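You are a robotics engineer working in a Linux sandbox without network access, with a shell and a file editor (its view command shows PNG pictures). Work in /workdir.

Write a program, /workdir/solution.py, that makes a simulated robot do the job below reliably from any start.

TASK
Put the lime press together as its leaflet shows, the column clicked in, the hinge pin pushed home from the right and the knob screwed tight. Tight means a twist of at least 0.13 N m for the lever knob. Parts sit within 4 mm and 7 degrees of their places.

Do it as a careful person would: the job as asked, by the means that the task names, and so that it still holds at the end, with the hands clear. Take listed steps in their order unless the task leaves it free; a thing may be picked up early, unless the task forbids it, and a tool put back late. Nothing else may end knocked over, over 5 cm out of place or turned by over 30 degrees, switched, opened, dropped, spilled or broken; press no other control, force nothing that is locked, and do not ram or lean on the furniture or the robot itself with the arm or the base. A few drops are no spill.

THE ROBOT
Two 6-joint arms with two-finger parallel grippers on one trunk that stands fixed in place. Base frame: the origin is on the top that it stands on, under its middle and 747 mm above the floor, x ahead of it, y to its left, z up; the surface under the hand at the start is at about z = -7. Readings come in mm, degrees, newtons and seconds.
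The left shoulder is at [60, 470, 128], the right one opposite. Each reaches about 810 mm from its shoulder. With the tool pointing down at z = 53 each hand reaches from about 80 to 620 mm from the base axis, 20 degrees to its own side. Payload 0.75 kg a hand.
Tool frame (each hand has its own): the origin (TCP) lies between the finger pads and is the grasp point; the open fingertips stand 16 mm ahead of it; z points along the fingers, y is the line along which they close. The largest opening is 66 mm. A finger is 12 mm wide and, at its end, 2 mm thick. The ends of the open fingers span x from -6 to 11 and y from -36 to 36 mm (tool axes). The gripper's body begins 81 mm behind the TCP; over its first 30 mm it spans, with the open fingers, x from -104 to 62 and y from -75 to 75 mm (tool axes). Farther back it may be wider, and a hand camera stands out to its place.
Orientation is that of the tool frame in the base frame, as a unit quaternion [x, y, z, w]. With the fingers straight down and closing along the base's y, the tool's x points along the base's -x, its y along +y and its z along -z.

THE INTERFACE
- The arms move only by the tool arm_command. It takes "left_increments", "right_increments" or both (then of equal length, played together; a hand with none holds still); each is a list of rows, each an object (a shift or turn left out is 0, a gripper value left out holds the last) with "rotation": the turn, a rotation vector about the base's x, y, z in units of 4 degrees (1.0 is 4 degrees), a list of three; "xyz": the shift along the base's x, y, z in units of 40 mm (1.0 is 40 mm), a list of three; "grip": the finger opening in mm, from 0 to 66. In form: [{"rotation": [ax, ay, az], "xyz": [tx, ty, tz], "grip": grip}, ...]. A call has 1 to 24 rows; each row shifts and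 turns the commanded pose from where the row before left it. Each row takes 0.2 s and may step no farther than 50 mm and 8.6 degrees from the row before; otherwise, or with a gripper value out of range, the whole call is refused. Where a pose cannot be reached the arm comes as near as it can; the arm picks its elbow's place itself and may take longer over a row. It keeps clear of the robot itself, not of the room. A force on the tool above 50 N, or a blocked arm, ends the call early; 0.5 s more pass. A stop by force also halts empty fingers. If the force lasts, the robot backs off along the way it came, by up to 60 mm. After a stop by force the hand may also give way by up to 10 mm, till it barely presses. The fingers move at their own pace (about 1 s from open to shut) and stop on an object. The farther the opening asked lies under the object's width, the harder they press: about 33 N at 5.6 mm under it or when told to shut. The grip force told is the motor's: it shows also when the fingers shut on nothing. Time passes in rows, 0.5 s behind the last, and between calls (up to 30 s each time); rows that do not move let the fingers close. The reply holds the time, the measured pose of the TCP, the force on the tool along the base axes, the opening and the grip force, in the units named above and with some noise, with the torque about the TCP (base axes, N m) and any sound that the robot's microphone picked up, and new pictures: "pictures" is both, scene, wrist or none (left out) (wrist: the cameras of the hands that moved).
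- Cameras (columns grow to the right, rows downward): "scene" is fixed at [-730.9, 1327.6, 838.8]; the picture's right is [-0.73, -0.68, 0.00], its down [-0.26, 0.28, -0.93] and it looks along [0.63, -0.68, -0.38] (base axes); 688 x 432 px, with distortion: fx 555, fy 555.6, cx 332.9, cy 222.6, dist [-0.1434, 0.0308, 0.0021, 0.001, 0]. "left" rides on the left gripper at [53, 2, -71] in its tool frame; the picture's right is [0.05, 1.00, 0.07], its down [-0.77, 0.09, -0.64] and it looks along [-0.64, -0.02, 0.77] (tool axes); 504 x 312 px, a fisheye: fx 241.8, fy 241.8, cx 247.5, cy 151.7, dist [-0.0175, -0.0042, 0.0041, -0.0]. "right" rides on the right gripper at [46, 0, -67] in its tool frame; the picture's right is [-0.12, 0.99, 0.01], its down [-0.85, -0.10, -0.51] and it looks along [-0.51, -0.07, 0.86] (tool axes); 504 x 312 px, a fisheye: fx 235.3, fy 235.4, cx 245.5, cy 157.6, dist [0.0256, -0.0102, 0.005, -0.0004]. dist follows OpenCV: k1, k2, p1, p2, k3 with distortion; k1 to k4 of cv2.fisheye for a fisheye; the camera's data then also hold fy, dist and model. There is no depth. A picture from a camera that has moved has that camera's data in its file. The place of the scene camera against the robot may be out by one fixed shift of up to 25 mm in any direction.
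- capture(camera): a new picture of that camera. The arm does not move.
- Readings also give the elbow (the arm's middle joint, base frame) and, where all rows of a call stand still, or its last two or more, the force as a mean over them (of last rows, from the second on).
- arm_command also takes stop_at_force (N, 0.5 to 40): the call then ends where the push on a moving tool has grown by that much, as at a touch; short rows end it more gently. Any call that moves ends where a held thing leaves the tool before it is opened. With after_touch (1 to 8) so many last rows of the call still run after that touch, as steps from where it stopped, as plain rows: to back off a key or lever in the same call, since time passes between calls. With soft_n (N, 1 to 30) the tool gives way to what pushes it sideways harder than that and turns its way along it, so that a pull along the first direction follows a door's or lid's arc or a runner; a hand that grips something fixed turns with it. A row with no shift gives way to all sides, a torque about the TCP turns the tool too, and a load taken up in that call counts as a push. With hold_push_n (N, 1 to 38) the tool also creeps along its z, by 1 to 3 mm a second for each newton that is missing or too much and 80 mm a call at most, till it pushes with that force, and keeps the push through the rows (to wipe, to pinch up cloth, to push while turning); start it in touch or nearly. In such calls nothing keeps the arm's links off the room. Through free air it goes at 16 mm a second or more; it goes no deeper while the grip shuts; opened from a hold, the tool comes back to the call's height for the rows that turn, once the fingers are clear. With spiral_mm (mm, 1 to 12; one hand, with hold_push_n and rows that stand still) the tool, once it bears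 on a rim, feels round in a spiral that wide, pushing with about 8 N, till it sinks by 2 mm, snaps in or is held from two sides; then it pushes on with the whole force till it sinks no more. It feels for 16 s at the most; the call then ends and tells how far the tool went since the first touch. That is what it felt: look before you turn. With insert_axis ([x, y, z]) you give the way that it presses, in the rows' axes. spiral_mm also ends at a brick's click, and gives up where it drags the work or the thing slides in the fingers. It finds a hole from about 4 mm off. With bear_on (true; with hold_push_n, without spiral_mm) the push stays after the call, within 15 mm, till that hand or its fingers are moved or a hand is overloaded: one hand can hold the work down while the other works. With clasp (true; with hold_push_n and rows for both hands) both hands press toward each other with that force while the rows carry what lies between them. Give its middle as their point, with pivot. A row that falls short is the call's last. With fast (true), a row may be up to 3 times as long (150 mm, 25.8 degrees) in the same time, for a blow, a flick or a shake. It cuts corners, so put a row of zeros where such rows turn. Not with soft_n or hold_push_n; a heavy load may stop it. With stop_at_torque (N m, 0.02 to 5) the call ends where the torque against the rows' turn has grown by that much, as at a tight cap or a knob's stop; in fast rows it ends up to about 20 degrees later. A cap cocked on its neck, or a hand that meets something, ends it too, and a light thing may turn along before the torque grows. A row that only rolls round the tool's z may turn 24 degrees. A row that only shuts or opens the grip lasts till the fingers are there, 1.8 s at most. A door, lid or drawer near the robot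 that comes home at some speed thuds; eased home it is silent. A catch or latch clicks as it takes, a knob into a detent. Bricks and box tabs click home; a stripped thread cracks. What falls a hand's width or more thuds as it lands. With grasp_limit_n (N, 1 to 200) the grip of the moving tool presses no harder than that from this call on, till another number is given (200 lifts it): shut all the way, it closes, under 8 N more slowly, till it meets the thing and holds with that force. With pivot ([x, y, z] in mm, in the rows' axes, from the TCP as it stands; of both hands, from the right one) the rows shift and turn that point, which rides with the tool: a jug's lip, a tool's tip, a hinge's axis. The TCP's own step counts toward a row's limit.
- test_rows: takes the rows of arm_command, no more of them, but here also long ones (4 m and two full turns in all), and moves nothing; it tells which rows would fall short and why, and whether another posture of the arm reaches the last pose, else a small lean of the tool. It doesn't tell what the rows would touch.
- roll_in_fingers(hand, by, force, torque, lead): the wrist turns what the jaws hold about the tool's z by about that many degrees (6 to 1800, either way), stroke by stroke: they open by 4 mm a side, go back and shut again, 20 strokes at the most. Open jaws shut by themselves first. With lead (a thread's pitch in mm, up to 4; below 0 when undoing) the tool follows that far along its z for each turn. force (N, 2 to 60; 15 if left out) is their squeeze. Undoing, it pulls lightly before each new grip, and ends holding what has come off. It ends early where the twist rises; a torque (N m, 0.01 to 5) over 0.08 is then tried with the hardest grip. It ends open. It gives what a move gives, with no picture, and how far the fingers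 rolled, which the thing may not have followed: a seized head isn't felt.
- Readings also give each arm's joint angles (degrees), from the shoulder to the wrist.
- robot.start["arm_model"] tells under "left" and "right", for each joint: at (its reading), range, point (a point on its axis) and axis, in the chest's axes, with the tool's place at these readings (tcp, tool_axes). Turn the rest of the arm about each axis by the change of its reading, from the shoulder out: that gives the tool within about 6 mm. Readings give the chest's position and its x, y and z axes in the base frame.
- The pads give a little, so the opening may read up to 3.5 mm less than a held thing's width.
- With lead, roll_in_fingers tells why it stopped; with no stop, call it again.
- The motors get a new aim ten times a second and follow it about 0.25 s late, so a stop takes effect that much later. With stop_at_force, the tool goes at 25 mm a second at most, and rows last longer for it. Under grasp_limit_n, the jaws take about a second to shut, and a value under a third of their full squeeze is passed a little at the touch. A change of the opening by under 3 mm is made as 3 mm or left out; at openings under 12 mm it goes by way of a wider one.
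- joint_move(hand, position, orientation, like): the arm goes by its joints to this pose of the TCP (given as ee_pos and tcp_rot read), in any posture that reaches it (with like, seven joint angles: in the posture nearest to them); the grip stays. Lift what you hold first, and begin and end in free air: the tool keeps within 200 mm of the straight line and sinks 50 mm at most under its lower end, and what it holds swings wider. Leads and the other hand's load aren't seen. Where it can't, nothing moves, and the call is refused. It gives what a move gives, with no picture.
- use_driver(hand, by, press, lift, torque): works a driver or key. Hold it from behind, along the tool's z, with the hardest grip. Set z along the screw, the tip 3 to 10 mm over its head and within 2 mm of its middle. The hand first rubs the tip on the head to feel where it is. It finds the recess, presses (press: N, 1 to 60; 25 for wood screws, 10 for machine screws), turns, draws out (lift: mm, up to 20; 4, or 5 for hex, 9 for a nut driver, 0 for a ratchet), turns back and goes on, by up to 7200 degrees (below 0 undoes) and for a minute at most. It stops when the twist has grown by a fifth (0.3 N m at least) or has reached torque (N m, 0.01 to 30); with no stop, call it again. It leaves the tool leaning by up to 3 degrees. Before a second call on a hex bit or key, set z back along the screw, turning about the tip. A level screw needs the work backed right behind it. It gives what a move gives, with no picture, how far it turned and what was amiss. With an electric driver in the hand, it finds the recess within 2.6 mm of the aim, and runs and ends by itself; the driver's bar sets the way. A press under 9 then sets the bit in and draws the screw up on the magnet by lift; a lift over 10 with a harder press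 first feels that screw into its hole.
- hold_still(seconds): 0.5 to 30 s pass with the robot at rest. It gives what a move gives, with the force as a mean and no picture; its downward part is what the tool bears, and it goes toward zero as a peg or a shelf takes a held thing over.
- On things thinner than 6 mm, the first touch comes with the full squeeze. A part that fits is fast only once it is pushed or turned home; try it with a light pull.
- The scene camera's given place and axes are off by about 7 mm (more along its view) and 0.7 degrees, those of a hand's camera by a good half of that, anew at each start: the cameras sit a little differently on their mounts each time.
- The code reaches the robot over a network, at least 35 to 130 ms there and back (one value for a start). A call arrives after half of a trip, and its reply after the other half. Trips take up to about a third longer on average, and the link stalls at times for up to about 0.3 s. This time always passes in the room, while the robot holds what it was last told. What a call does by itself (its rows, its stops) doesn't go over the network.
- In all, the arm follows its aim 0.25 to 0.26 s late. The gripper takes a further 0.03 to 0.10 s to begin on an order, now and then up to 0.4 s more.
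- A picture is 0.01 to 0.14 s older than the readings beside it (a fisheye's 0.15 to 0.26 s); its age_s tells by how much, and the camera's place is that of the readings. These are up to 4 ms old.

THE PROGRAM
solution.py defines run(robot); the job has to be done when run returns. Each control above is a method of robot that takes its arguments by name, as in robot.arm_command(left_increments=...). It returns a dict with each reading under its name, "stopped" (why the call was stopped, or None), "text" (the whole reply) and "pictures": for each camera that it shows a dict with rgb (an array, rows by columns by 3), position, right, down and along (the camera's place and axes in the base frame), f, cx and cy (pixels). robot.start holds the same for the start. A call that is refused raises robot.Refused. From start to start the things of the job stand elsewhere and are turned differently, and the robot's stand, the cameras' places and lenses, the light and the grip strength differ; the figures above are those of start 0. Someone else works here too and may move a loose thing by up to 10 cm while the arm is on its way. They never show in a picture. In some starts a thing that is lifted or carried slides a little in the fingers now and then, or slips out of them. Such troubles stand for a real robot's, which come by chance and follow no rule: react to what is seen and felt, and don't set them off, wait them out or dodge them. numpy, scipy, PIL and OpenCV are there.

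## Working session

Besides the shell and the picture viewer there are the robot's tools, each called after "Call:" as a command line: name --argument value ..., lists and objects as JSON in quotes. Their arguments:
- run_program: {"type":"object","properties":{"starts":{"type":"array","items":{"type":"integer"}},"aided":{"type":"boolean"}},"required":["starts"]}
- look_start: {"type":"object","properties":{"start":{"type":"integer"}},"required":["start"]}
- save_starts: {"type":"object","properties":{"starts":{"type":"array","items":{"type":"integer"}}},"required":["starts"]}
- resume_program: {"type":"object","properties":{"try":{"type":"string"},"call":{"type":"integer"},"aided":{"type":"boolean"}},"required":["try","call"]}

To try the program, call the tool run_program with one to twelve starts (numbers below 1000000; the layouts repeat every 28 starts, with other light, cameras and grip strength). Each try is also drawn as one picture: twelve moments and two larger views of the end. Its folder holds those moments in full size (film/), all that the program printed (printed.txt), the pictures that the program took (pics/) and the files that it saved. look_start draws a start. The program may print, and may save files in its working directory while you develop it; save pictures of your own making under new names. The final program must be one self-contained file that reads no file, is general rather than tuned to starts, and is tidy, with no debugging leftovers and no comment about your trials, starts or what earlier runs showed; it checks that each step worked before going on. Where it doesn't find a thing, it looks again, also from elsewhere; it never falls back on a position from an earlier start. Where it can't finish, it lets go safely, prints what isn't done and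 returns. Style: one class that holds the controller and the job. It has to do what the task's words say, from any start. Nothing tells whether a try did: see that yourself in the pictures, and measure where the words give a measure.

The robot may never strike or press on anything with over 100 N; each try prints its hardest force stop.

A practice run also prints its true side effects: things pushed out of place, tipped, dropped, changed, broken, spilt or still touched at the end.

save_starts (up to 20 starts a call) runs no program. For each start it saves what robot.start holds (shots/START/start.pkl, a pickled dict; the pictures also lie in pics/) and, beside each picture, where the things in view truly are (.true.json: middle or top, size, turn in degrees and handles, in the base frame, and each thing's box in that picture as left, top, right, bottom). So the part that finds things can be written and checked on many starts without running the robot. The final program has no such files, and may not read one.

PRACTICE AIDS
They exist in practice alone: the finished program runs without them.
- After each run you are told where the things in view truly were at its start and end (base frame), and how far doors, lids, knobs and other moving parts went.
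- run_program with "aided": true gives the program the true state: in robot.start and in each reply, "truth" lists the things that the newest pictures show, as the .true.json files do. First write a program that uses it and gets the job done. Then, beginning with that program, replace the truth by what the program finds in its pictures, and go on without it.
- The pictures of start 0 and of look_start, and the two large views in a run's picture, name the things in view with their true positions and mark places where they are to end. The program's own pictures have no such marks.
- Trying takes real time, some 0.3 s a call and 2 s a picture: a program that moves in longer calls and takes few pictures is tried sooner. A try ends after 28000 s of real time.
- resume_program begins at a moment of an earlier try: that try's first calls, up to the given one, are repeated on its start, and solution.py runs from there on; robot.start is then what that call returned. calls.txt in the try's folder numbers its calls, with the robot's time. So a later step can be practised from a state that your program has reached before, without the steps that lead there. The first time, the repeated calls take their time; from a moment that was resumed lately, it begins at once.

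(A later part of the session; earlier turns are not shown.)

```bash
cd /workdir && cat src/h_grips.py src/m_control.py src/n_seeing.py
```

```text
# ---------------------------------------------------------------- ways to hold the parts

PAD, TIP = np.array([2.5, 0, 10]), np.array([2.5, 0, 16])
BACK_OFF = 45.0
# A grip with this demerit serves only to shift a part on the table.
SHIFT_ONLY = 6.0
# The spot between the pads, the width there, the headings and the best tilt of the tool, and the grip's demerit.
PINCHES = {
    "base": [((0, 0, 56), 40.9, (90, 270), 0, 0), ((0, 0, 56), 35, (0, 180), 0, 0)],
    "column": [((0, 0, 90), 14, (0,), 45, 0), ((0, 0, 125), 14, (0,), 35, 1), ((0, 0, 105), 20, (90,), 40, 2)],
    "cup": [((0, 0, 34), 51, (0,), 20, 0)],
    "holder": [((0, 0, 18), 29.5, (0, 180), 45, 0), ((0, 0, 21), 35.2, (90, 270), 45, 1.5),
               ((32, 0, 9), 17.8, (0, 180), 20, SHIFT_ONLY),
               *((apply(shift(BOWL_X) @ turn("z", way), (0, 29.4, 9)), 9, (way, way + 180), 20, SHIFT_ONLY)
                 for way in range(-180, 1, 45))],
    "funnel": [((0, 0, 34), 58.8, (0,), 10, 0), *(((0, y, 37), 1.9, (0,), 5, 1) for y in (-28.45, 28.45))],
    "cone": [((0, 0, 10), 36.4, (0,), 15, 0)],
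    "spring": [((0, 0, 31), 30.8, (0,), 30, 0)],
    "head": [((0, 0, 19), 29.5, (0, 180), 25, 0), ((34, 0, 30), 18, (0, 180), 20, 3),
             ((BOWL_X, 0, 10), 55.2, (45, 135, 225, 315), 20, SHIFT_ONLY)],
    "lever": [((x, 0, 31), 14.8, (0, 180), 30, abs(x - 50) / 30) for x in (36, 55, 76, 100, 125)],
    "pin": [((-7, 0, 9.3), 17.6, (0,), 0, 0), ((-7, 0, 9.3), 17.6, (180,), 0, 2),
            *(((x, 0, 10), 5.8, (0, 180), 0, SHIFT_ONLY) for x in (10, 22))],
    "knob": [((-2.5, 0, 16.5), 31.2, (0,), 0, 0)],
}


@functools.cache
def grips_for(name, scale):
    """The poses of the tool in a part's frame in which it can hold the part, the best first."""
    cloud, grips = part_shape(name, scale).cloud.T, []
    for spot, width, headings, best, demerit in PINCHES[name]:
        opening = min(scale * width + 9, 66)
        cells = cells_of(arm_cells(round(opening)).corners[:10].reshape(-1, 2, 4, 3))
        for way, tilt in itertools.product(headings, range(-180, 180, 10)):
            tool = shift(*scale * np.array(spot)) @ turn("z", way) @ turn("y", -best - tilt) @ DOWN @ shift(*-PAD)
            room = gaps(cells, tool[None], cloud, -np.inf)
            if room[:6].min() > 1.5 and room[6:].min() > 7:
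                slant = SHIFT_ONLY if tilt and name == "knob" else min((tilt / 18) ** 2, SHIFT_ONLY)
                grips.append(Record(tool=tool, width=scale * width, opening=opening,
                                    cost=demerit + slant + abs(tilt) / 100))
    return sorted(grips, key=lambda grip: grip.cost)


def strain(q):
    """How awkward a posture is."""
    if q is None or q[4] < 14 or q[2] < 26:
        return np.inf
    elbow, forearm, wrist, roll = np.abs(q[2:]).tolist()
    excess = (60 - elbow) / 20, (35 - wrist) / 15, (wrist - 110) / 10, (forearm - 60) / 35, (roll - 140) / 20
    return sum(part * part for part in excess if part > 0) + (forearm / 120) ** 2 + (roll / 300) ** 2


def easiest(hand, tools, lift, opening, cloud, floor, limit=np.inf):
    """Which of the tool's poses is easiest to reach, also backed off and lifted: its cost and its index."""
    options = []
    for index, tool in enumerate(tools):
        if tool[2, 2] < -0.3 and strain(joints_for(hand, tool, 5)) < limit:
            stations = (tool, tool @ shift(z=-BACK_OFF), shift(*lift) @ tool, shift(*lift / 2) @ tool)
            postures = [joints_for(hand, station, 5) for station in stations]
            options.append((max(map(strain, postures)), index, postures))
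    best = None
    for cost, index, postures in sorted(options):
        total = cost
        for q in postures:
            if total < limit:
                room = arm_room(hand, q, opening, cloud, floor - 1)
                total = max(total, cost + (max(18 - room, 0) / 6) ** 2 if room > 9 else np.inf)
        if total < limit:
            limit, best = total, index
    return (np.inf, None) if best is None else (limit, best)


# ---------------------------------------------------------------- the controller and the job

OPEN = 66.0
# The share of a shape's edges that has to be borne out from afar and from close by.
SURE, CLEAR = 0.35, 0.42
LIFT = 40.0
TIGHT = 0.13
# The cost of putting a part down once more; it is high for those that tip easily.
DETOUR = {**dict.fromkeys(SEATS, 4.0), "column": 30.0, "funnel": 12.0, "lever": 10.0, "pin": 6.0}
IN_HAND, AT_REST = (1.5, 0.25, 1.5, 0.2, 3, 0.2), (3, 3, 1, 1, 1, 3)
ON_TABLE, IN_PLAY = (3, 3, 1, 0.1, 0.1, 1.5), (1.5, 1.5, 1, 0.4, 0.4, 0.5)
PECKS = ((0, 0), (0, 0), (0.6, 0.6), (-0.6, -0.6), (-0.9, 0.9), (0.9, -0.9), (0, 1.5), (0, -1.5), (1.5, 0), (-1.5, 0))
JOINT_PLAY = np.array([0.12, 0.75, 0.3, 0.15, 0.25, 0.15])
# In N m for a degree.
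JOINT_STIFFNESS = np.array([0.8, 5, 4.2, 0.9, 0.75, 0.18])
JOINT_SAG = np.array([0, 0.5, 0, 0, 0.4, 0])
PARKED = {"left": np.array([-15.0, -35, 100, 0, 90, 0]), "right": np.array([10.0, -35, 100, 0, 90, 0])}
SURVEY = {
    "left": [(-10, 15, 55, 0, 115, 65), (-70, 15, 75, 45, 75, 105), (-70, -5, 95, 40, 65, 110),
             (-80, -15, 95, 25, 110, 25), (-70, 0, 85, -15, 90, -95), (-25, 5, 75, -30, 100, -75),
             (-15, -25, 110, -50, 85, -115)],
    "right": [(60, 5, 70, 5, 115, 25), (35, 15, 75, 50, 55, 100), (5, -25, 110, 35, 105, 75),
              (70, -45, 115, 15, 100, 90), (45, -35, 115, -10, 115, 20), (0, -20, 95, -10, 110, -105),
              (40, -15, 105, -20, 60, -120), (70, 5, 70, -25, 85, -120)]}


class PressBuilder:
    """Drives the robot through the job.  A step that can't go on raises RuntimeError."""

    def __init__(self, robot):
        self.robot, self.reply, self.sounds = robot, robot.start, ""
        self.aim = {hand: read_joints(self.reply, hand) for hand in HANDS}
        self.slack = {hand: np.zeros(6) for hand in HANDS}
        self.lead = {hand: np.zeros(6) for hand in HANDS}
        self.mount = {hand: inverse(read_tool(self.reply, hand)) @ camera_pose(self.reply["pictures"][hand])
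                      for hand in HANDS}
        self.errors = np.zeros(24)
        self.table, self.scale = 190.0, 1.0
        self.things, self.clutter, self.done = {}, np.zeros((0, 3)), ["base"]

    # ------------------------------------------------------------ readings

    def joints(self, hand):
        return read_joints(self.reply, hand) + self.errors[ERROR_SLOT[hand]][:6]

    def tool(self, hand):
        return forward(hand, self.joints(hand))

    def opening(self, hand):
        return self.reply[hand + "_opening"]

    def load(self, hand):
        return next((body for body in self.things.values() if body.hand == hand), None)

    def obstacles(self, hand=None, without=()):
        """Points on everything in the way; with a hand, its load is left out and the other arm is included."""
        clouds = [apply(body.pose, body.shape.cloud) for name, body in self.things.items()
                  if name not in without and (hand is None or body.hand != hand)]
        if hand:
            clouds.append(arm_cloud(OTHER[hand], self.joints(OTHER[hand])))
        return np.ascontiguousarray(np.concatenate([fixture_cloud(), self.clutter, *clouds]).T)

    # ------------------------------------------------------------ moving

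    def take_reply(self, reply):
        self.reply = reply
        self.sounds += str(reply.get("heard") or "")
        for name, body in self.things.items():
            if body.hand:
                body.pose = self.tool(body.hand) @ body.grip
                if self.opening(body.hand) < 0.85 * body.pinch.width - 4:
                    self.aim[body.hand], body.hand = read_joints(reply, body.hand), None
                    raise RuntimeError(f"the {name} has slipped out of the fingers")

    def command(self, hand, aims, grip=None, others=None, **options):
        """Aims the arm at these postures, one in each row, and the other arm at the others.

        Returns why it stopped early, or None.
        """
        paths = {hand: aims, OTHER[hand]: others} if others else {hand: aims}
        for first in range(0, len(aims), 24):
            rows = {arm + "_increments": self.rows(arm, path[first:first + 24]) for arm, path in paths.items()}
            if grip is not None and not first:
                rows[hand + "_increments"][0]["grip"] = float(np.clip(grip, 0, OPEN))
            self.take_reply(self.robot.arm_command(**rows, **options))
            if self.reply["stopped"]:
                self.aim.update({arm: read_joints(self.reply, arm) for arm in paths})
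                return self.reply["stopped"]
        return None

    def rows(self, hand, aims):
        """Takes the aim through these postures, and returns the rows that do so."""
        rows = []
        for aim in aims:
            step = step_between(forward(hand, self.aim[hand]), forward(hand, aim))
            rows.append({"xyz": (step[:3] / 40).tolist(), "rotation": (step[3:] / 4).tolist()})
            self.slack[hand] = np.clip(self.slack[hand] + aim - self.aim[hand], -JOINT_PLAY, JOINT_PLAY)
            self.aim[hand] = aim
        return rows

    def travel(self, hand, goal, grip=None):
        """Takes the arm to a posture on a path that keeps clear of everything."""
        if goal is None:
            raise RuntimeError(f"the {hand} arm can't reach its place")
        if joint_distance(self.joints(hand), goal) < 15 and grip is None:
            return
        cloud, load = self.obstacles(hand), self.load(hand)
        opening = max(self.opening(hand), grip or 0)

        def room(q):
            own = arm_room(hand, q, opening, cloud, self.table)
            return min(own, part_room(load.shape, forward(hand, q) @ load.grip, cloud, self.table)) if load else own

        start = self.joints(hand)
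        route = find_route(hand, start, goal, room, 26) or find_route(hand, start, goal, room, 14)
        if not route:
            raise RuntimeError(f"the {hand} arm has no free path")
        aims = [q - self.errors[ERROR_SLOT[hand]][:6] - JOINT_SAG for q in route]
        aims[0] = self.aim[hand] = np.clip(self.aim[hand], aims[0] - JOINT_PLAY - 0.6, aims[0] + JOINT_PLAY + 0.6)
        stopped = self.command(hand, paced(hand, aims, 36 if load else 47) + aims[-1:], grip)
        if stopped:
            raise RuntimeError(f"the {hand} arm was stopped: {stopped}")
        self.note_lead(hand)

    def nudge(self, hand, tool, pace=10.0, **options):
        """Shifts the aim by as much as the tool lies off this pose, taking up the play of the joints."""
        posture = joints_for(hand, tool)
        if posture is None:
            raise RuntimeError(f"the {hand} arm can't reach its place")
        change = posture - self.joints(hand)
        take_up = (np.sign(change) * JOINT_PLAY - self.slack[hand]) * np.minimum(np.abs(change) / 0.15, 0.8)
        start = self.aim[hand] + take_up
        return self.command(hand, paced(hand, [start, start + change], pace), **options)

    def glide(self, hand, goal):
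        """Moves the tool straight to near the goal."""
        here = self.tool(hand)
        step = step_between(here, goal)
        for share in np.linspace(0, 1, int(2 + norm(step[:3]) / 50))[1:]:
            if self.nudge(hand, stepped(here, share * step), 14):
                raise RuntimeError(f"the {hand} arm was stopped: {self.reply['stopped']}")

    def advance(self, hand, goal, way, point=None, step=3.0, patience=6.0, force=15.0, steer=1.0):
        """Feeds the tool along the way to the goal, and steers the point that it carries onto its line.

        Gives up when the aim has run ahead by the patience, in mm, at the force, or when something snaps home.
        Returns how far short of the goal it ended.
        """
        offset = np.eye(4) if point is None else shift(*apply(inverse(self.tool(hand)), point))
        lag, self.sounds = 0.0, ""
        while True:
            here = self.tool(hand) @ offset
            miss = step_between(here, goal @ offset)
            left = miss[:3] @ way
            if left < 1 or lag > patience or (lag and -way @ self.reply[hand + "_force"] > force) or self.snapped():
                return left
            ahead, aside = min(step, 0.7 * left + 0.4), miss[:3] - left * way
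            wish = np.r_[ahead * way + steer * aside * np.clip(norm(aside), 0.5, 0.9), steer * 0.6 * miss[3:]]
            if self.nudge(hand, stepped(here, wish) @ inverse(offset)):
                return left
            went = ((self.tool(hand) @ offset)[:3, 3] - here[:3, 3]) @ way
            lag = max(lag + ahead - 1.6 * max(went, 0), 0.0)

    def snapped(self):
        return "snap" in self.sounds or "click" in self.sounds

    def relax(self, hand):
        """Takes the aim back to where the arm is, so that it no longer presses on anything."""
        self.command(hand, paced(hand, [self.aim[hand], read_joints(self.reply, hand) + self.lead[hand]], 12))
        self.slack[hand] = np.zeros(6)

    def note_lead(self, hand):
        """Notes how far the aim leads the arm while that touches nothing."""
        self.lead[hand] = self.aim[hand] - self.slack[hand] - read_joints(self.reply, hand)

    def wait(self, seconds):
        self.take_reply(self.robot.hold_still(seconds=seconds))

    def set_grip(self, hand, opening, **options):
        self.command(hand, [self.aim[hand]] * 3, opening, **options)

    # ------------------------------------------------------------ finding things

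    def look(self, hand):
        """A view from the hand's camera, taken with the arm at rest."""
        self.wait(0.5)
        picture = self.robot.capture(camera=hand)["pictures"][hand]
        return prepare(Record(hand=hand, joints=read_joints(self.reply, hand), opening=self.opening(hand),
                              mount=self.mount[hand], lens=lens_of(picture), rgb=picture["rgb"]), self.errors)

    def survey(self, swing=0.0):
        """Views of the whole table; with a swing of the arms they are taken from other places."""
        views = []
        for hand in HANDS:
            self.travel(hand, PARKED[hand], OPEN)
        for hand in HANDS:
            for posture in [*(np.array(SURVEY[hand]) + swing * np.eye(6)[0]), PARKED[hand]]:
                if arm_room(hand, posture, OPEN, self.obstacles(hand), self.table) > 20:
                    self.travel(hand, posture)
                    views.append(self.look(hand))
        return views

    def shape(self, name):
        return part_shape(name, 1.0 if name == "leaflet" else self.scale)

    def free_places(self, name, area, step):
        """Places in the area that no other thing takes up, with the levels that a part would lie on there."""
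        places = lattice(*area, step).ravel()
        spots = [at_height(places, self.table)]
        for other, height in (("rack", RACK_TOP), ("base", PLATE_TOP)):
            if other in self.things and other != name:
                spots.append(at_height(places[under(self.things[other], places, 4)], self.table + self.scale * height))
        spots, taken = np.concatenate(spots), KDTree(np.r_[self.clutter, fixture_cloud()])
        spots = spots[taken.query(spots + 12 * UP, distance_upper_bound=16)[0] > 15]
        for other, body in self.things.items():
            for corners in body.shape.cells.corners if other != name else ():
                local = apply(inverse(body.pose), spots + 6 * UP)
                spots = spots[((local < corners.min(axis=0)) | (local > corners.max(axis=0))).any(axis=1)]
        return flat(spots), spots[:, 2]

    def rated(self, name, views, found):
        """Bodies fitted to the poses that a search found, the likeliest first."""
        others, bodies = [body for other, body in self.things.items() if other != name], []
        lean = 7 if name in ("pin", "lever", "funnel") else 1
        for score, pose in found:
            body = body_of(self.shape(name), pose, np.array([5, 5, 1.5 + lean / 2, lean, lean, 6]))
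            fit(views, [body], others, (6, 3, 1.5) if name == "leaflet" else (2, 1))
            body.merit = body.support + min(score, 0.7)
            bodies.append(body)
        return sorted(bodies, key=lambda body: -body.merit)

    def sightings(self, name, views, area=WORK_AREA, tipped=False):
        """Where in the area a part may stand upright, or lie in any other way."""
        shape, rests, found = self.shape(name), resting_poses(name, self.scale), []
        for rest in rests[1:] if tipped else rests[:1]:
            step = 8 if name == "base" else 5 if tipped and name not in TONES else 4
            places, levels = self.free_places(name, area, step)
            if name in TONES:
                core = at_height(places, levels + apply(rest, shape.core)[2])
                likely = tone_share(views, core, TONES[name]) > (0.55 if TONES[name] == GREEN else 0.4)
                places, levels = places[likely], levels[likely]
            if name == "column" and not tipped:
                levels[:] = self.table + self.scale * RACK_TOP
            if name == "funnel" and not tipped and "rack" in self.things:
                seat = apply(self.things["rack"].pose, self.scale * FUNNEL_IN_RACK)
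                places, levels = np.r_[places, flat(seat)], np.r_[levels, seat[2]]
            upright = abs(rest[2, 2]) > 0.98
            yaws = ([0] if upright and name in ROUND else [0, 45, 90, 135] if upright and name == "column"
                    else np.arange(0, 360, 4 if shape.radius > 60 else 10 if name == "pin" else 20))
            if len(places):
                found += search(views, shape, rest, TONES.get(name, BRIGHT), places, levels, yaws, step)
        return self.rated(name, views, sorted(found, key=lambda item: -item[0])[:6])

    def calibrate_on(self, views):
        """Finds the arms' errors, the table's height and the size of the press, and with them its green parts."""
        fingers = [finger_sight([view for view in views if view.hand == hand]) for hand in HANDS]
        errors = calibrate(np.zeros(24), [], [], fingers, blurs=(12, 8, 4, 2, 1))[0]
        links = link_views([prepare(view, errors) for view in views])
        self.errors = calibrate(errors, views, links, fingers, blurs=(20, 8, 3, 1.2, 0.7))[0]
        self.table, self.scale, self.things = -4.0, 1.0, {}
        for names, blurs in ((("base",), (5, 2.5, 1.2)), (("holder", "head"), (2, 1, 0.7))):
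            for name in names:
                self.things.update({name: body for body in self.sightings(name, views)[:1]})
            self.errors, rise, growth = calibrate(self.errors, views, links, fingers, [*self.things.values()], blurs)
            self.table, self.scale = self.table + rise, self.scale * growth
            for name, body in self.things.items():
                body.shape = self.shape(name)

    def find_surroundings(self, views):
        """Finds the leaflet, the rack round the column, and all coloured things that are no part of the job."""
        places = lattice(380 - 520j, 660 - 140j, 14).ravel()
        found = search(views, self.shape("leaflet"), np.eye(4), BRIGHT, places, np.full(len(places), self.table),
                       np.arange(-21, 22, 3), 14)
        self.things.update({"leaflet": body for body in self.rated("leaflet", views, found)[:1]})
        for column in self.sightings("column", views)[:1]:
            places = flat(column.pose[:3, 3]) + lattice(-4 - 4j, 5 + 5j, 4).ravel()
            found = search(views, self.shape("rack"), shift(*-self.scale * COLUMN_IN_RACK[:2]), BRIGHT, places,
                           np.full(len(places), self.table), np.arange(0, 360, 1.5), 4)
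            for rack in self.rated("rack", views, found)[:1]:
                self.things["rack"] = rack
                poses = [(0.5, shift(*column.pose[:3, 3]) @ turn("z", heading(rack.pose[:2, k]))) for k in (0, 1)]
                self.things["column"] = self.rated("column", views, poses)[0]
        self.things.update({"lever": body for body in self.sightings("lever", views)[:1]})
        places = lattice(WORK_AREA[0], WORK_AREA[1] + 200j, 6)
        vivid = tone_share(views, at_height(places.ravel(), self.table + 30), VIVID).reshape(places.shape) > 0.6
        vivid = ndimage.binary_fill_holes(vivid)
        for body in self.things.values():
            vivid &= ~under(body, places, 15)
        places = places[ndimage.binary_dilation(ndimage.binary_opening(vivid), iterations=1)]
        self.clutter = np.concatenate([at_height(places, self.table + z) for z in (15, 35, 57)])

    def find_small_parts(self, views, names):
        """Gives these parts the places that suit them best together; one that stands nowhere may lie tipped."""

        def worth(choice):
            cores = [apply(body.pose, body.shape.core) for body in choice if body]
            apart = all(norm(a - b) > 20 for a, b in itertools.combinations(cores, 2))
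            return apart * sum(body.merit for body in choice if body)

        for name in names:
            self.things.pop(name, None)
        for tipped in (False, True):
            missing = [name for name in names if name not in self.things]
            options = [[body for body in self.sightings(name, views, tipped=tipped) if body.support > SURE] + [None]
                       for name in missing]
            best = max(itertools.product(*options), key=worth)
            self.things.update({name: body for name, body in zip(missing, best) if body})
```

```bash
cd /workdir && cat src/o_planning.py src/q_job.py
```

```text
    # ------------------------------------------------------------ planning

    def in_press(self, name):
        return in_press(name, self.scale)

    def seat(self, name):
        """Where a part belongs, going by the part that guides it."""
        guide = GUIDES[name][0]
        return self.things[guide].pose @ inverse(self.in_press(guide)) @ self.in_press(name)

    def reach(self, hand, name, pose, grip, cloud, seated=False, limit=np.inf):
        """The cost of taking or leaving a part at a pose with a grip, and the part's turn that suits this best."""
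        way = -pose[:3, 0] if seated and name == "pin" else UP
        if seated and name == "pin" and way[1] * np.sign(SHOULDER[hand][1]) < -0.15:
            return np.inf, None  # The arm that backs the press would have to cross this one.
        short = SHORT.get(name, 0) * seated
        lift = self.scale * GUIDES[name][1] + 22 - short if seated else LIFT + 15 * (name == "column")
        poses = [pose @ spin for spin in symmetries(name, self.scale)]
        cost, index = easiest(hand, [shift(*short * way) @ pose @ grip.tool for pose in poses], lift * way,
                              min(grip.width + 6, OPEN) if seated else grip.opening, cloud, self.table, limit)
        return cost, None if index is None else poses[index]

    def ways(self, name, pose, cloud, seated=False):
        """The hands and grips that can take a part from a pose or leave it there, the easiest first."""
        ways = []
        for hand, grip in itertools.product(HANDS, grips_for(name, self.scale)):
            if not seated or grip.cost < SHIFT_ONLY:
                cost, turned = self.reach(hand, name, pose, grip, cloud, seated)
                if turned is not None:
                    ways.append(Record(hand=hand, grip=grip, start=turned, cost=cost + grip.cost))
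        return sorted(ways, key=lambda way: way.cost)

    def best_move(self, name, ways, goal, cloud, seated=False, limit=np.inf):
        """The best of the ways to take a part that also bring it to the goal, or None."""
        best = None
        for way in ways:
            if way.cost < limit and (not seated or way.grip.cost < SHIFT_ONLY):
                cost, turned = self.reach(way.hand, name, goal, way.grip, cloud, seated, limit - way.cost)
                if turned is not None:
                    limit = way.cost + cost
                    best = Record(**{**vars(way), "cost": limit, "spin": inverse(goal) @ turned, "goal": turned})
        return best

    def press_before(self, name, base):
        """Points on the press, as far as it is built before this part, and on what stays round it."""
        earlier = ["base", *SEATS][:list(SEATS).index(name) + 1]
        clouds = [apply(base @ self.in_press(other), self.shape(other).cloud).T for other in earlier]
        return np.concatenate([self.obstacles(without=["base", *SEATS]), *clouds], axis=1)

    def site_for_press(self):
        """A path for the base to where both arms can work on the press, and the parts that lie in its way."""
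        loose = [name for name in SEATS if name != "column"]
        fixed = self.obstacles(without=["base", *loose]).T
        routes = slides(self.things["base"], [fixed[fixed[:, 2] < self.table + 100],
                                              *(apply(self.things[name].pose, self.shape(name).cloud) for name in loose)])
        ways = {name: self.ways(name, self.things[name].pose, self.obstacles(without=["base", *list(SEATS)[:k + 1]]))
                for k, name in enumerate(SEATS)}
        effort = routes.steps / 6 + 2 * (routes.steps > 0) + 999 * (routes.met & 1)
        effort += sum(DETOUR[name] * (routes.met >> bit & 1) for bit, name in enumerate(loose, 1))
        stretch = sum((np.maximum(np.abs(routes.origins + ahead * routes.turns - flat(SHOULDER[hand])) - easy, 0) / 40) ** 2
                      for hand, ahead, easy in (("left", BOWL_X, 560), ("left", 0, 540), ("right", 0, 490),
                                                ("right", STUD_X, 430)))
        sites = []
        for node in np.argsort(effort + stretch)[:4000]:
            if len(sites) < 36 and effort[node] < 99 and all(
                    np.hypot(abs(routes.origins[node] - routes.origins[site.node]) / 55,
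                             abs(routes.turns[node] - routes.turns[site.node]) / 0.33) > 1 for site in sites):
                site = Record(node=node, path=[], cost=effort[node],
                              blocking=[name for bit, name in enumerate(loose, 1) if routes.met[node] >> bit & 1])
                while node >= 0:
                    site.path.insert(0, shift(*at_height(routes.origins[node], self.table))
                                     @ turn("z", np.angle(routes.turns[node], deg=True)))
                    node = routes.before[node]
                for name in SEATS:
                    if all(site.cost < other.cost for other in sites):
                        site.cost += self.fitting_cost(name, site.path[-1], None if name in site.blocking else ways[name])
                sites.append(site)
        return min(sites, key=lambda site: site.cost)

    def fitting_cost(self, name, base, ways):
        """How hard it is to fit a part to a press at this pose: in one of these ways, or else by a detour."""
        seat, cloud = base @ self.in_press(name), self.press_before(name, base)
        any_way = [Record(hand=hand, grip=grip, cost=grip.cost) for grip in grips_for(name, self.scale) for hand in HANDS]
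        best = self.best_move(name, any_way, seat, cloud, True)
        if not best or ways is None:
            return best.cost if best else 100
        direct = self.best_move(name, ways, seat, cloud, True, best.cost + DETOUR[name])
        return direct.cost if direct else best.cost + DETOUR[name]

    def move_aside(self, name, base, path=()):
        """The best move that stands a part off the path, where it can be taken for a press at this pose."""
        cloud = np.concatenate([self.obstacles(without=[name]),
                                *(apply(pose, self.shape("base").cloud[::3]).T for pose in path[::-3])], axis=1)
        body = self.things[name]
        if body.hand:
            taking = [Record(hand=body.hand, grip=Record(**{**vars(body.pinch), "tool": inverse(body.grip)}), cost=0)]
        else:
            taking = self.ways(name, body.pose, self.obstacles(without=[name]))
        seating = self.ways(name, base @ self.in_press(name), self.press_before(name, base), True)
        taking, seating = ([way for hand in HANDS for way in [way for way in ways if way.hand == hand][:6]]
                           for ways in (taking, seating))
        here, best, limit = flat(self.things[name].pose[:3, 3]), None, np.inf
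        for place in sorted(lattice(120 - 480j, 560 + 330j, 30).ravel(), key=lambda place: abs(place - here)):
            for yaw in range(0, 360, 360 if name in ROUND else 30) if taking and seating else ():
                toll = abs(place - here) / 200
                if toll + min(way.cost for way in taking) + min(way.cost for way in seating) > limit - 0.5:
                    break
                goal = shift(*at_height(place, self.table)) @ turn("z", yaw) @ resting_poses(name, self.scale)[0]
                room = part_room(self.shape(name), goal, cloud)
                toll += (FAR - room) / 12
                onward = room > 18 and self.best_move(name, seating, goal, cloud, limit=limit - toll)
                move = onward and self.best_move(name, taking, goal, cloud, limit=limit - toll - onward.cost)
                if move:
                    best, limit = move, toll + onward.cost + move.cost
                    best.onward = onward.cost
        return best


    # ------------------------------------------------------------ the job

    def shift_part(self, name, move):
        if not move:
            raise RuntimeError(f"no hand can move the {name}")
        self.take(name, move)
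        self.put_down(name, move.goal)

    def fetch(self, name):
        """Takes a part with a grip that suits its seat, if need be after standing it elsewhere."""
        base = self.things["base"].pose
        limit = self.fitting_cost(name, base, None) + DETOUR[name] + 1
        for _ in range(3):
            cloud = self.obstacles(without=[name])
            move = self.best_move(name, self.ways(name, self.things[name].pose, cloud), self.seat(name), cloud, True)
            aside = None if move and (move.cost < limit or self.threaded(name)) else self.move_aside(name, base)
            if move and not (aside and aside.cost + aside.onward + DETOUR[name] < move.cost):
                self.take(name, move)
                self.things[name].spin = move.spin
                return move
            self.shift_part(name, aside)
        raise RuntimeError(f"no grip brings the {name} to its seat")

    def explore(self):
        """Finds all the parts, with another survey from other places while one is missing."""
        for swing in (0, 6, -6):
            views = self.survey(swing)
            self.calibrate_on(views)
            self.find_surroundings(views)
            self.find_small_parts(views, (*ROUND, "pin"))
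            missing = [name for name in ("base", *SEATS) if name not in self.things]
            if not missing:
                return
        raise RuntimeError("can't find the " + ", the ".join(missing))

    def persist(self, name, step, *arguments):
        """Does a step with a part.  After a mishap it takes stock and tries again."""
        for attempts_left in range(5, -1, -1):
            try:
                return step(*arguments)
            except RuntimeError as trouble:
                if not attempts_left:
                    raise
                print(f"Trying again, as {trouble}.")
                self.take_stock(name)

    def take_stock(self, name):
        """Gets the hands clear, and finds out where the press and this part are."""
        if self.things[name].hand:
            if name == "base":
                self.let_go(self.things[name].hand)
            else:
                self.set_down(name)
        for hand in HANDS:
            self.travel(hand, raised(hand, self.joints(hand), 60))
            self.travel(hand, PARKED[hand], OPEN)
        middle = apply(self.things["base"].pose, press_shape(tuple(self.done), self.scale).middle)
        views = [self.view_from(self.watch_post(hand, middle, sight, distances=(120, 170, 230)))
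                 for hand, sight in zip(HANDS, (135, 45))]
        if not self.confirm(views, "press", ON_TABLE):
            self.find_again("base")
            self.adopt("press", self.things["base"].pose)
        if name != "base":
            body, way = self.things[name], self.way_in(name)
            before = body.pose
            guesses = [shift(*-out * way) @ self.seat(name) for out in np.arange(0, self.depth(name), 10)]
            if not self.confirm(views, name, (3, 3, 3, 3, 3, 3), guesses) or self.off_seat(name)[1] > 10:
                body.pose = before
                self.find_again(name)

    def set_down(self, name):
        """Draws a held part off the press and stands it on the table."""
        if self.off_seat(name)[1] < 15:
            self.withdraw(name, self.depth(name) + 22, 6)
        other = OTHER[self.things[name].hand]
        self.travel(other, PARKED[other])
        move = self.move_aside(name, self.things["base"].pose)
        if not move:
            raise RuntimeError(f"there is no place for the {name}")
        self.put_down(name, move.goal)

    def place_base(self):
        """Slides the base to where both arms can work on it, after clearing its way."""
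        site = self.site_for_press()
        for name in site.blocking:
            self.persist(name, lambda part: self.shift_part(part, self.move_aside(part, site.path[-1], site.path)), name)
        self.slide_base(site.path)

    def fit_part(self, name):
        body = self.things[name]
        if not (name == "pin" and self.threaded(name)):
            self.fetch(name)
        hand = body.hand
        if not self.threaded(name):
            self.line_up(name)
            self.enter(name)
        if name == "pin":
            if hand:
                self.start_pin()
                self.drive_pin()
                self.let_go(hand)
            self.pinch_pin()
        elif name == "knob":
            self.feed(name, 0, 1.5, 3.5)
            self.screw_knob(hand)
            self.let_go(hand)
        else:
            self.lower(name)
            if name == "column":
                self.click_column()
            self.let_go(hand)
            self.inspect(name, hand)
        self.done.append(name)

    def build(self):
        try:
            self.explore()
            self.persist("base", self.place_base)
            for name in SEATS:
                self.persist(name, self.fit_part, name)
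            print("The lime press is put together.")
        except (RuntimeError, self.robot.Refused) as trouble:
            print(f"Giving up, as {trouble}.  Not fitted:", ", ".join(name for name in SEATS if name not in self.done))
        self.clear_hands()

    def clear_hands(self):
        for hand in HANDS:
            try:
                for name in [name for name, body in self.things.items() if body.hand == hand]:
                    self.set_down(name)
                self.travel(hand, PARKED[hand])
            except (RuntimeError, self.robot.Refused) as trouble:
                print(f"The {hand} hand isn't clear, as {trouble}.")


def run(robot):
    PressBuilder(robot).build()
```

```bash
cd /workdir && cat src/p_handling.py
```

```text
    # ------------------------------------------------------------ measuring from close by

    def hands(self):
        return [body_of(hand_shape(round(self.opening(hand))), self.tool(hand)) for hand in HANDS]

    def measure(self, views, spreads, blurs):
        """Fits the named things to the views, as the first view's hand sees them, and returns the fitted copies.

        The name "press" stands for all that has been put together so far.
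        """
        bodies, named = [], list(spreads)
        for name, spread in spreads.items():
            known = self.things["base" if name == "press" else name]
            shape, pose, about = known.shape, known.pose, None
            if name == "press":
                shape, named = press_shape(tuple(self.done), self.scale), named + self.done
            elif known.hand:
                about, pinch = self.tool(known.hand) @ shift(*PAD), known.pinch.tool @ shift(*PAD)
                pose = about @ from_six(to_six(inverse(about) @ pose @ pinch) * (1, 0, 1, 0, 1, 0)) @ inverse(pinch)
            bodies.append(body_of(shape, pose, np.array(spread), about, known.hand))
        others = [body for name, body in self.things.items() if name not in named]
        self.fitted = fit(views, bodies, others + self.hands(), blurs, views[0].hand)
        return bodies

    def adopt(self, name, pose):
        if name == "press":
            for part in self.done:
                self.things[part].pose = pose @ self.in_press(part)
        else:
            body = self.things[name]
            body.pose = pose
            if body.hand:
                body.grip = inverse(self.tool(body.hand)) @ pose

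    def refit(self, views, spreads, blurs=(6, 3, 1.5)):
        found = self.measure(views, spreads, blurs)
        for name, body in zip(spreads, found):
            self.adopt(name, body.pose)
        return found[0]

    def watch_post(self, hand, point, sight, reserved=(), distances=(50, 80, 120, 170)):
        """A posture in which the hand sees the point along about this heading, clear of the reserved clouds."""
        other, options = OTHER[hand], []
        cloud = np.concatenate([self.obstacles(hand), *(points.T for points in reserved)], axis=1)
        screens = [body for body in (self.hands()[HANDS.index(other)], self.load(other)) if body]
        screens = np.concatenate([apply(body.pose, body.shape.faces) for body in screens])
        for way, tilt, distance in itertools.product(range(0, 360, 15), (15, 30, 45), distances):
            q = joints_for(hand, shift(*point) @ turn("z", way) @ turn("y", -tilt) @ DOWN @ shift(z=-distance), 8)
            cost = strain(q) + 8 * np.sin(np.radians(way - sight)) ** 2 + distance / 40 + abs(tilt - 35) / 20
            options.append((cost, way, q))
        for cost, way, q in sorted(options, key=lambda option: option[0]):
            if cost < np.inf and arm_room(hand, q, OPEN, cloud, self.table) > 28:
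                if not hidden(screens, (forward(hand, q) @ self.mount[hand])[:3, 3], point[None] - 20 * UP)[0]:
                    return Record(hand=hand, posture=q, sight=way)
        return Record(hand=hand, posture=PARKED[hand], sight=sight)

    def view_from(self, post):
        self.travel(post.hand, post.posture)
        return self.look(post.hand)

    def confirm(self, views, name, spread, guesses=()):
        """Fits a thing to the views, if need be from other guesses too.  Returns whether it is plainly there."""
        known, fits = self.things["base" if name == "press" else name], []
        before = known.pose
        for guess in (before, *guesses):
            self.adopt(name, guess)
            fits.append(self.refit(views, {name: spread}))
            if fits[-1].support < 0.55:
                fits.append(self.refit(views, {name: spread}, (12, 6, 3, 1.5)))
            if fits[-1].support > 0.55:
                break
        best = max(fits, key=lambda body: body.support)
        self.adopt(name, best.pose if best.support > CLEAR else before)
        return best.support > CLEAR

    def find_in_hand(self, name):
        """Measures how the held part lies in the fingers, in which it may have slid or swung."""
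        body = self.things[name]
        views, pad = [self.look(body.hand)], self.tool(body.hand) @ shift(*PAD)
        slips = [shift(z=7), *(turn("y", angle) for angle in (12, -12, 26, -26))]
        return self.confirm(views, name, IN_HAND, [pad @ slip @ inverse(pad) @ body.pose for slip in slips])

    def find_again(self, name):
        """Looks for a part round its last place, and then all over the table."""
        body = self.things[name]
        middle = at_height(flat(apply(body.pose, body.shape.core)), self.table)
        for swing in (None, 4, -6):
            if swing is None:
                area = flat(middle) + 150 * np.array([-1 - 1j, 1 + 1j])
                views = [self.view_from(self.watch_post(hand, middle, sight, distances=(170, 230)))
                         for hand in HANDS for sight in (30, 90, 150)]
            else:
                area, views = WORK_AREA, self.survey(swing)
            found = [*self.sightings(name, views, area)[:1], *self.sightings(name, views, area, tipped=True)[:1]]
            found = [other for other in found if other.support > SURE]
            if found:
                body.pose = max(found, key=lambda other: other.merit + 0.1 * (other.pose[2, 2] > 0.9)).pose
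                return
        raise RuntimeError(f"the {name} is nowhere to be seen")

    # ------------------------------------------------------------ taking and leaving

    def grasp(self, name, way):
        """Looks at a part from just above it, goes down and shuts the fingers on it."""
        hand, body = way.hand, self.things[name]
        body.pose = way.start
        self.travel(OTHER[hand], PARKED[OTHER[hand]])
        self.travel(hand, joints_for(hand, body.pose @ way.grip.tool @ shift(z=-BACK_OFF)), OPEN)
        if not self.confirm([self.look(hand)], name, AT_REST):
            raise RuntimeError(f"the {name} isn't where it was")
        tool = body.pose @ way.grip.tool
        self.set_grip(hand, way.grip.opening)
        if self.advance(hand, tool, tool[:3, 2], step=16, patience=10) < 4:
            self.note_lead(hand)
            self.set_grip(hand, 0, grasp_limit_n=200)
        if not -4 < self.opening(hand) - way.grip.width < 2.5:
            self.let_go(hand)
            raise RuntimeError(f"the fingers have missed the {name}")
        body.hand, body.pinch = hand, way.grip
        self.adopt(name, body.pose)

    def take(self, name, way):
        self.grasp(name, way)
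        if not self.threaded(name):
            self.glide(way.hand, shift(z=LIFT + 15 * (name == "column")) @ self.tool(way.hand))
        if not self.find_in_hand(name) and way.grip.width < 5:
            self.let_go(way.hand)
            raise RuntimeError(f"the {name} hasn't come along")

    def open_fingers(self, hand):
        self.relax(hand)
        if self.load(hand):
            self.load(hand).hand = None
        self.set_grip(hand, self.opening(hand) + 8)

    def let_go(self, hand):
        self.open_fingers(hand)
        self.glide(hand, self.tool(hand) @ shift(z=-BACK_OFF))
        self.set_grip(hand, OPEN)

    def put_down(self, name, goal):
        """Stands the held part on the table."""
        body = self.things[name]
        hand, tool = body.hand, goal @ inverse(body.grip)
        self.travel(hand, joints_for(hand, shift(z=LIFT) @ tool))
        self.find_in_hand(name)
        tool = goal @ inverse(body.grip)
        self.advance(hand, shift(z=4) @ tool, -UP, body.pose[:3, 3], 18)
        self.advance(hand, shift(z=-7) @ tool, -UP, body.pose[:3, 3], 2, 4)
        self.let_go(hand)
        if not self.confirm([self.look(hand)], name, AT_REST, [goal]):
            raise RuntimeError(f"the {name} hasn't stayed where it was put")

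    def slide_base(self, path):
        """Slides the base, which is too heavy to lift, along the path, with a new grip wherever that is needed."""
        cloud = self.obstacles(without=["base"])

        def stretch(way):
            postures = (joints_for(way.hand, pose @ way.grip.tool @ shift(z=back), 5)
                        for pose in path for back in (0, -BACK_OFF))
            return len(list(itertools.takewhile(
                lambda q: strain(q) < 4 and arm_room(way.hand, q, OPEN, cloud, self.table) > 16, postures))) // 2

        while len(path) > 1:
            options = [(stretch(way), way) for way in self.ways("base", self.things["base"].pose, cloud)[:24]]
            count, way = max(options, key=lambda option: option[0], default=(0, None))
            if count < 2:
                return
            self.grasp("base", way)
            body = self.things["base"]
            stations = np.array([step_between(body.pose, pose) for pose in path[:count]]) * (1, 1, 0, 0, 0, 1)
            stations[:, 5], start = np.unwrap(stations[:, 5], period=360), body.pose
            for station in ndimage.uniform_filter1d(np.repeat(stations, [*[2] * (count - 1), 4], axis=0), 4, 0, mode="nearest"):
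                here = self.tool(way.hand)
                miss = step_between(here, stepped(start, station) @ inverse(body.grip))
                if self.nudge(way.hand, stepped(here, 0.8 * miss * (1, 1, 0.3, 0.3, 0.3, 1))):
                    raise RuntimeError("the base doesn't slide")
            self.let_go(way.hand)
            body.pose = shift(*body.pose[:2, 3], self.table) @ turn("z", heading(body.pose[:2, 0]))
            self.refit([self.look(way.hand)], {"base": ON_TABLE})
            path = path[count - 1:]

    # ------------------------------------------------------------ fitting parts together

    def way_in(self, name):
        return self.seat(name)[:3, 0] if name == "pin" else -self.seat(name)[:3, 2]

    def depth(self, name):
        return self.scale * GUIDES[name][1]

    def nose(self, name, pose=None):
        return apply(self.things[name].pose if pose is None else pose, self.scale * np.array(NOSES.get(name, (0, 0, 0))))

    def tool_for(self, name, out):
        """The tool's pose that holds a part this far out of its seat."""
        body = self.things[name]
        return shift(*-out * self.way_in(name)) @ self.seat(name) @ body.spin @ inverse(body.grip)

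    def feed(self, name, out, step, patience, aside=(0, 0, 0), **options):
        """Feeds the held part toward its seat till it is that far out of it.  Returns how far short it ended."""
        return self.advance(self.things[name].hand, shift(*aside) @ self.tool_for(name, out), self.way_in(name),
                            self.nose(name), step, patience, **options)

    def off_seat(self, name):
        """How far a part is out of its seat along the way in, how far beside that line, and by what angle."""
        pose, seat, way = self.things[name].pose, self.seat(name), self.way_in(name)
        miss = self.nose(name, seat) - self.nose(name)
        angle = min(norm(to_six(inverse(seat @ spin) @ pose)[3:]) for spin in symmetries(name, self.scale, 3))
        return miss @ way, norm(np.cross(miss, way)), angle

    def threaded(self, name):
        """Whether a part is so far in or on its guide that it stays there."""
        if name not in GUIDES:
            return False
        out, aside, angle = self.off_seat(name)
        return -6 < out < self.depth(name) - 9 and aside < 5 and angle < 12

    def sweep(self, name):
        """Points on the arm and its load on their way to the seat."""
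        body = self.things[name]
        tools = [self.tool_for(name, out) for out in (self.depth(name), SHORT.get(name, 0))]
        postures = [joints_for(body.hand, tool) for tool in (*tools, tools[1] @ shift(z=-BACK_OFF))]
        return ([arm_cloud(body.hand, q) for q in postures if q is not None]
                + [apply(tool @ body.grip, body.shape.cloud) for tool in tools])

    def line_up(self, name):
        """Holds a part just before its guide, and measures the two against each other from three sides."""
        hand, guide, depth = self.things[name].hand, GUIDES[name][0], self.depth(name)
        self.travel(hand, joints_for(hand, self.tool_for(name, depth + 22)))
        self.find_in_hand(name)
        mouth = self.nose(name, self.seat(name)) - depth * self.way_in(name)
        post = self.watch_post(OTHER[hand], mouth, heading(self.things["base"].pose[:2, 0]), self.sweep(name)[:1])
        if not self.confirm([self.view_from(post), self.look(hand)][::-1], "press", ON_TABLE):
            raise RuntimeError("the press isn't where it was")
        self.feed(name, depth + 10, 6, 10)
        views = [self.look(hand), self.view_from(post),
                 self.view_from(self.watch_post(OTHER[hand], mouth, post.sight + 90, self.sweep(name)))]
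        self.refit(views, {name: IN_HAND, "press": ON_TABLE}, (4, 2))
        self.refit(views, {name: IN_HAND, guide: IN_PLAY}, (2, 1, 0.7))
        self.note_lead(hand)

    def enter(self, name):
        """Tries the held part lightly on each ledge of its guide, a little aside each time, till it goes past."""
        hand, way, along = self.things[name].hand, self.way_in(name), self.things["base"].pose[:3, 0]
        axes = np.array([along, np.cross(way, along)])
        for level, *widths in LEDGES.get(name, ()):
            out = self.depth(name) - self.scale * level
            for peck in PECKS:
                if self.feed(name, out - 4.5, 1.5, 3.5, np.multiply(peck, widths) @ axes) < 2.5:
                    break
                self.withdraw(name, out + 4, 2.5)
            else:
                raise RuntimeError(f"the {name} catches on the {GUIDES[name][0]}")
            felt = axes @ step_between(self.tool_for(name, 0), self.tool(hand))[:3] * np.equal(widths, 1)
            guide = self.things[GUIDES[name][0]]
            guide.pose = shift(*felt @ axes) @ guide.pose

    def withdraw(self, name, out, step):
        hand = self.things[name].hand
        self.relax(hand)
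        self.advance(hand, self.tool_for(name, out), -self.way_in(name), step=step, patience=14, steer=0.2)

    def lower(self, name):
        """Takes the held part down its guide till it bears on its seat."""
        steer = 0.2 if self.depth(name) > 27 else 1.0
        self.feed(name, 14, 7, 10, steer=steer)
        for _ in range(3):
            if self.feed(name, -4, 2, 4, steer=steer) < 6.5:
                return

    def inspect(self, name, hand):
        """Makes sure that a part that the hand has left sits in its seat."""
        views, seat = [self.look(hand), self.look(OTHER[hand])], self.seat(name)
        self.confirm(views, "press", ON_TABLE)
        if not self.confirm(views, name, (3, 3, 3, 2, 2, 2), [seat]):
            raise RuntimeError(f"the {name} doesn't show in its place")
        out, aside, angle = self.off_seat(name)
        if np.hypot(out, aside) > 3.5 or angle > 6:
            raise RuntimeError(f"the {name} is {np.hypot(out, aside):.0f} mm and {angle:.0f} degrees off its seat")

    # ------------------------------------------------------------ the column, the pin and the knob

    def click_column(self):
        for force in (30, 38, 44):
            self.feed("column", -30, 2, 45, force=force, steer=0.2)
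            self.wait(1)
            if self.snapped():
                return
            self.relax(self.things["column"].hand)
        raise RuntimeError("the column doesn't click in")

    def start_pin(self):
        """Brings the pin's tip into the lever's hole, under the eyes of both cameras."""
        hand, depth = self.things["pin"].hand, self.depth("pin")
        for _ in range(5):
            for out, step in ((depth + 3, 2), (depth - 4.5, 1.5)):
                self.feed("pin", out, step, 6)
                self.refit([self.look(hand), self.look(OTHER[hand])], {"pin": IN_HAND, "lever": AT_REST}, (4, 2, 1))
            out, aside, _ = self.off_seat("pin")
            if out < depth - 1.8 and aside < 2.5:
                return
            self.withdraw("pin", depth + 7, 2.5)
        raise RuntimeError("the pin doesn't find its hole")

    def back_lever(self, hand):
        """Sets the shut fingers against the lever across from the pin."""
        lever, way, options = self.things["lever"].pose, self.way_in("pin"), []
        cloud = np.concatenate([self.obstacles(hand, ["lever", "column", "pin"]), self.sweep("pin")[1].T], axis=1)
        spot = lever @ shift(0, -self.scale * CHEEK_Y, self.scale * HINGE_Z)
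        for side, tilt, roll in itertools.product(range(15, 166, 25), (30, 45, 60, 72), range(0, 360, 45)):
            slant = turn("z", side) @ turn("y", -tilt) @ DOWN @ turn("z", roll)
            tool = spot @ slant @ shift(*-TIP)
            q = joints_for(hand, tool, 8)
            if slant[1, 2] > 0.45 and strain(q) < 12:
                squeeze = max(22 - arm_room(hand, q, 0, cloud, self.table), 0) / 6
                options.append((strain(q) + squeeze ** 2 - 3 * slant[1, 2] - slant[2, 0], tool))
        if not options:
            raise RuntimeError("no hand can back the press")
        tool = min(options, key=lambda option: option[0])[1]
        self.set_grip(hand, 0)
        self.travel(hand, joints_for(hand, shift(*18 * way) @ tool))
        self.advance(hand, shift(*2 * way) @ tool, -way, step=4, patience=10)
        self.note_lead(hand)

    def drive_pin(self):
        """Pushes the pin well into the hinge.  The press would slide, so the other hand pushes back as hard."""
        hand, way = self.things["pin"].hand, self.way_in("pin")
        other = OTHER[hand]
        self.back_lever(other)

        def places():
            return np.array([self.tool(arm)[:3, 3] @ way for arm in (hand, other)])

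        def harder(arm, force):
            return [self.aim[arm] + np.degrees(force * way @ jacobian(arm, self.joints(arm))[:3]) / 1000 / JOINT_STIFFNESS]

        start, went = places(), np.zeros(2)
        for _ in range(24):
            stopped = self.command(hand, harder(hand, 1.3 - 0.1 * went[1]), others=harder(other, -1.3 - 0.1 * went[1]))
            went = places() - start
            if stopped or went[0] - went[1] > 15:
                break
        ease = {arm: list(np.linspace(self.aim[arm], read_joints(self.reply, arm) + self.lead[arm], 9)) for arm in HANDS}
        self.command(hand, ease[hand], others=ease[other])
        self.glide(other, shift(*25 * way) @ self.tool(other))
        self.refit([self.look(hand), self.look(other)], {"pin": IN_HAND, "lever": AT_REST})
        self.travel(other, PARKED[other])
        if not self.threaded("pin"):
            raise RuntimeError("the pin doesn't go in")

    def pinch_pin(self):
        """Squeezes the pin home between two fingertips, which stay above the hole that it comes out of."""
        lever, head, rise = self.things["lever"], self.scale * PIN_HEAD, self.scale * 4.8
        home = head + 2 * self.scale * CHEEK_Y
        slants = [turn("z", side) @ turn("y", tilt) @ DOWN @ shift(*-TIP) for tilt in (0, 15, -15) for side in (0, 180)]
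        for _ in range(4):
            spot = shift(0, head / 2 + self.off_seat("pin")[0] / 3, self.scale * HINGE_Z + rise)
            tools = [lever.pose @ spot @ slant for slant in slants]
            cloud = self.obstacles(without=["pin"])
            (_, index), hand = min(((easiest(hand, tools, UP, OPEN, cloud, self.table), hand) for hand in HANDS),
                                   key=lambda option: option[0][0])
            if index is None:
                break
            self.travel(OTHER[hand], PARKED[OTHER[hand]])
            self.travel(hand, joints_for(hand, tools[index] @ shift(z=-25)), OPEN)
            self.refit([self.look(hand)], {"lever": AT_REST, "pin": AT_REST})
            tool = lever.pose @ spot @ slants[index]
            self.advance(hand, tool, tool[:3, 2], step=5)
            self.set_grip(hand, 0, grasp_limit_n=200)
            self.wait(3)
            excess = self.opening(hand) - home
            self.let_go(hand)
            if abs(excess) < 1.5:
                self.adopt("pin", self.seat("pin"))
                return hand
            rise += 1.5 * np.sign(excess)
        raise RuntimeError("the pin isn't home")

    def roll(self, hand, angle, pace):
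        """Rolls the wrist to this angle, and returns the twist that the fingers then give."""
        aim = self.aim[hand]
        self.command(hand, list(np.linspace(aim, np.r_[aim[:5], angle], int(2 + abs(angle - aim[5]) / pace))[1:]))
        return -self.tool(hand)[:3, 2] @ self.reply[hand + "_torque"]

    def stroke(self, hand, angles, squeeze, enough):
        """Takes the knob anew and turns it through the wrist's angles.  Returns the twists, up to one that is enough."""
        knob, twists = self.things["knob"], []
        self.set_grip(hand, knob.pinch.width + 16)
        self.roll(hand, angles[0], 23)
        for _ in range(2):
            self.refit([self.look(hand)], {"knob": (3, 3, 1.5, 0.1, 0.1, 0.1)})
            here = self.tool(hand)
            goal = knob.pose @ turn("z", heading(-here[:3, 0] @ knob.pose[:3, :3])) @ knob.pinch.tool
            if norm(step_between(here, goal)[:3]) < 2:
                break
            self.nudge(hand, goal)
        self.set_grip(hand, 0, grasp_limit_n=squeeze)
        self.nudge(hand, shift(z=-1) @ self.tool(hand))
        for angle in angles[1:]:
            twists.append(self.roll(hand, angle, 11))
            if twists[-1] > enough:
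                break
        self.roll(hand, self.aim[hand][5] - max(twists[-1], 0) / JOINT_STIFFNESS[5], 11)
        return twists

    def screw_knob(self, hand):
        """Runs the knob down with a grip so light that it slips before the press turns, and tightens it."""
        self.travel(OTHER[hand], PARKED[OTHER[hand]])
        self.set_grip(hand, 0, grasp_limit_n=10)
        self.roll(hand, 165, 11)
        self.open_fingers(hand)
        self.adopt("knob", shift(z=self.off_seat("knob")[0]) @ self.seat("knob"))
        for _ in range(14):
            if self.stroke(hand, np.linspace(-165, 165, 7), 10, 0.1)[-1] > 0.1:
                twists = self.stroke(hand, np.arange(0, 25, 2), 18, 3 * TIGHT)
                if max(twists) > 3 * TIGHT or sorted(twists)[-3] > 1.5 * TIGHT:
                    return
        raise RuntimeError("the knob doesn't get tight")
```

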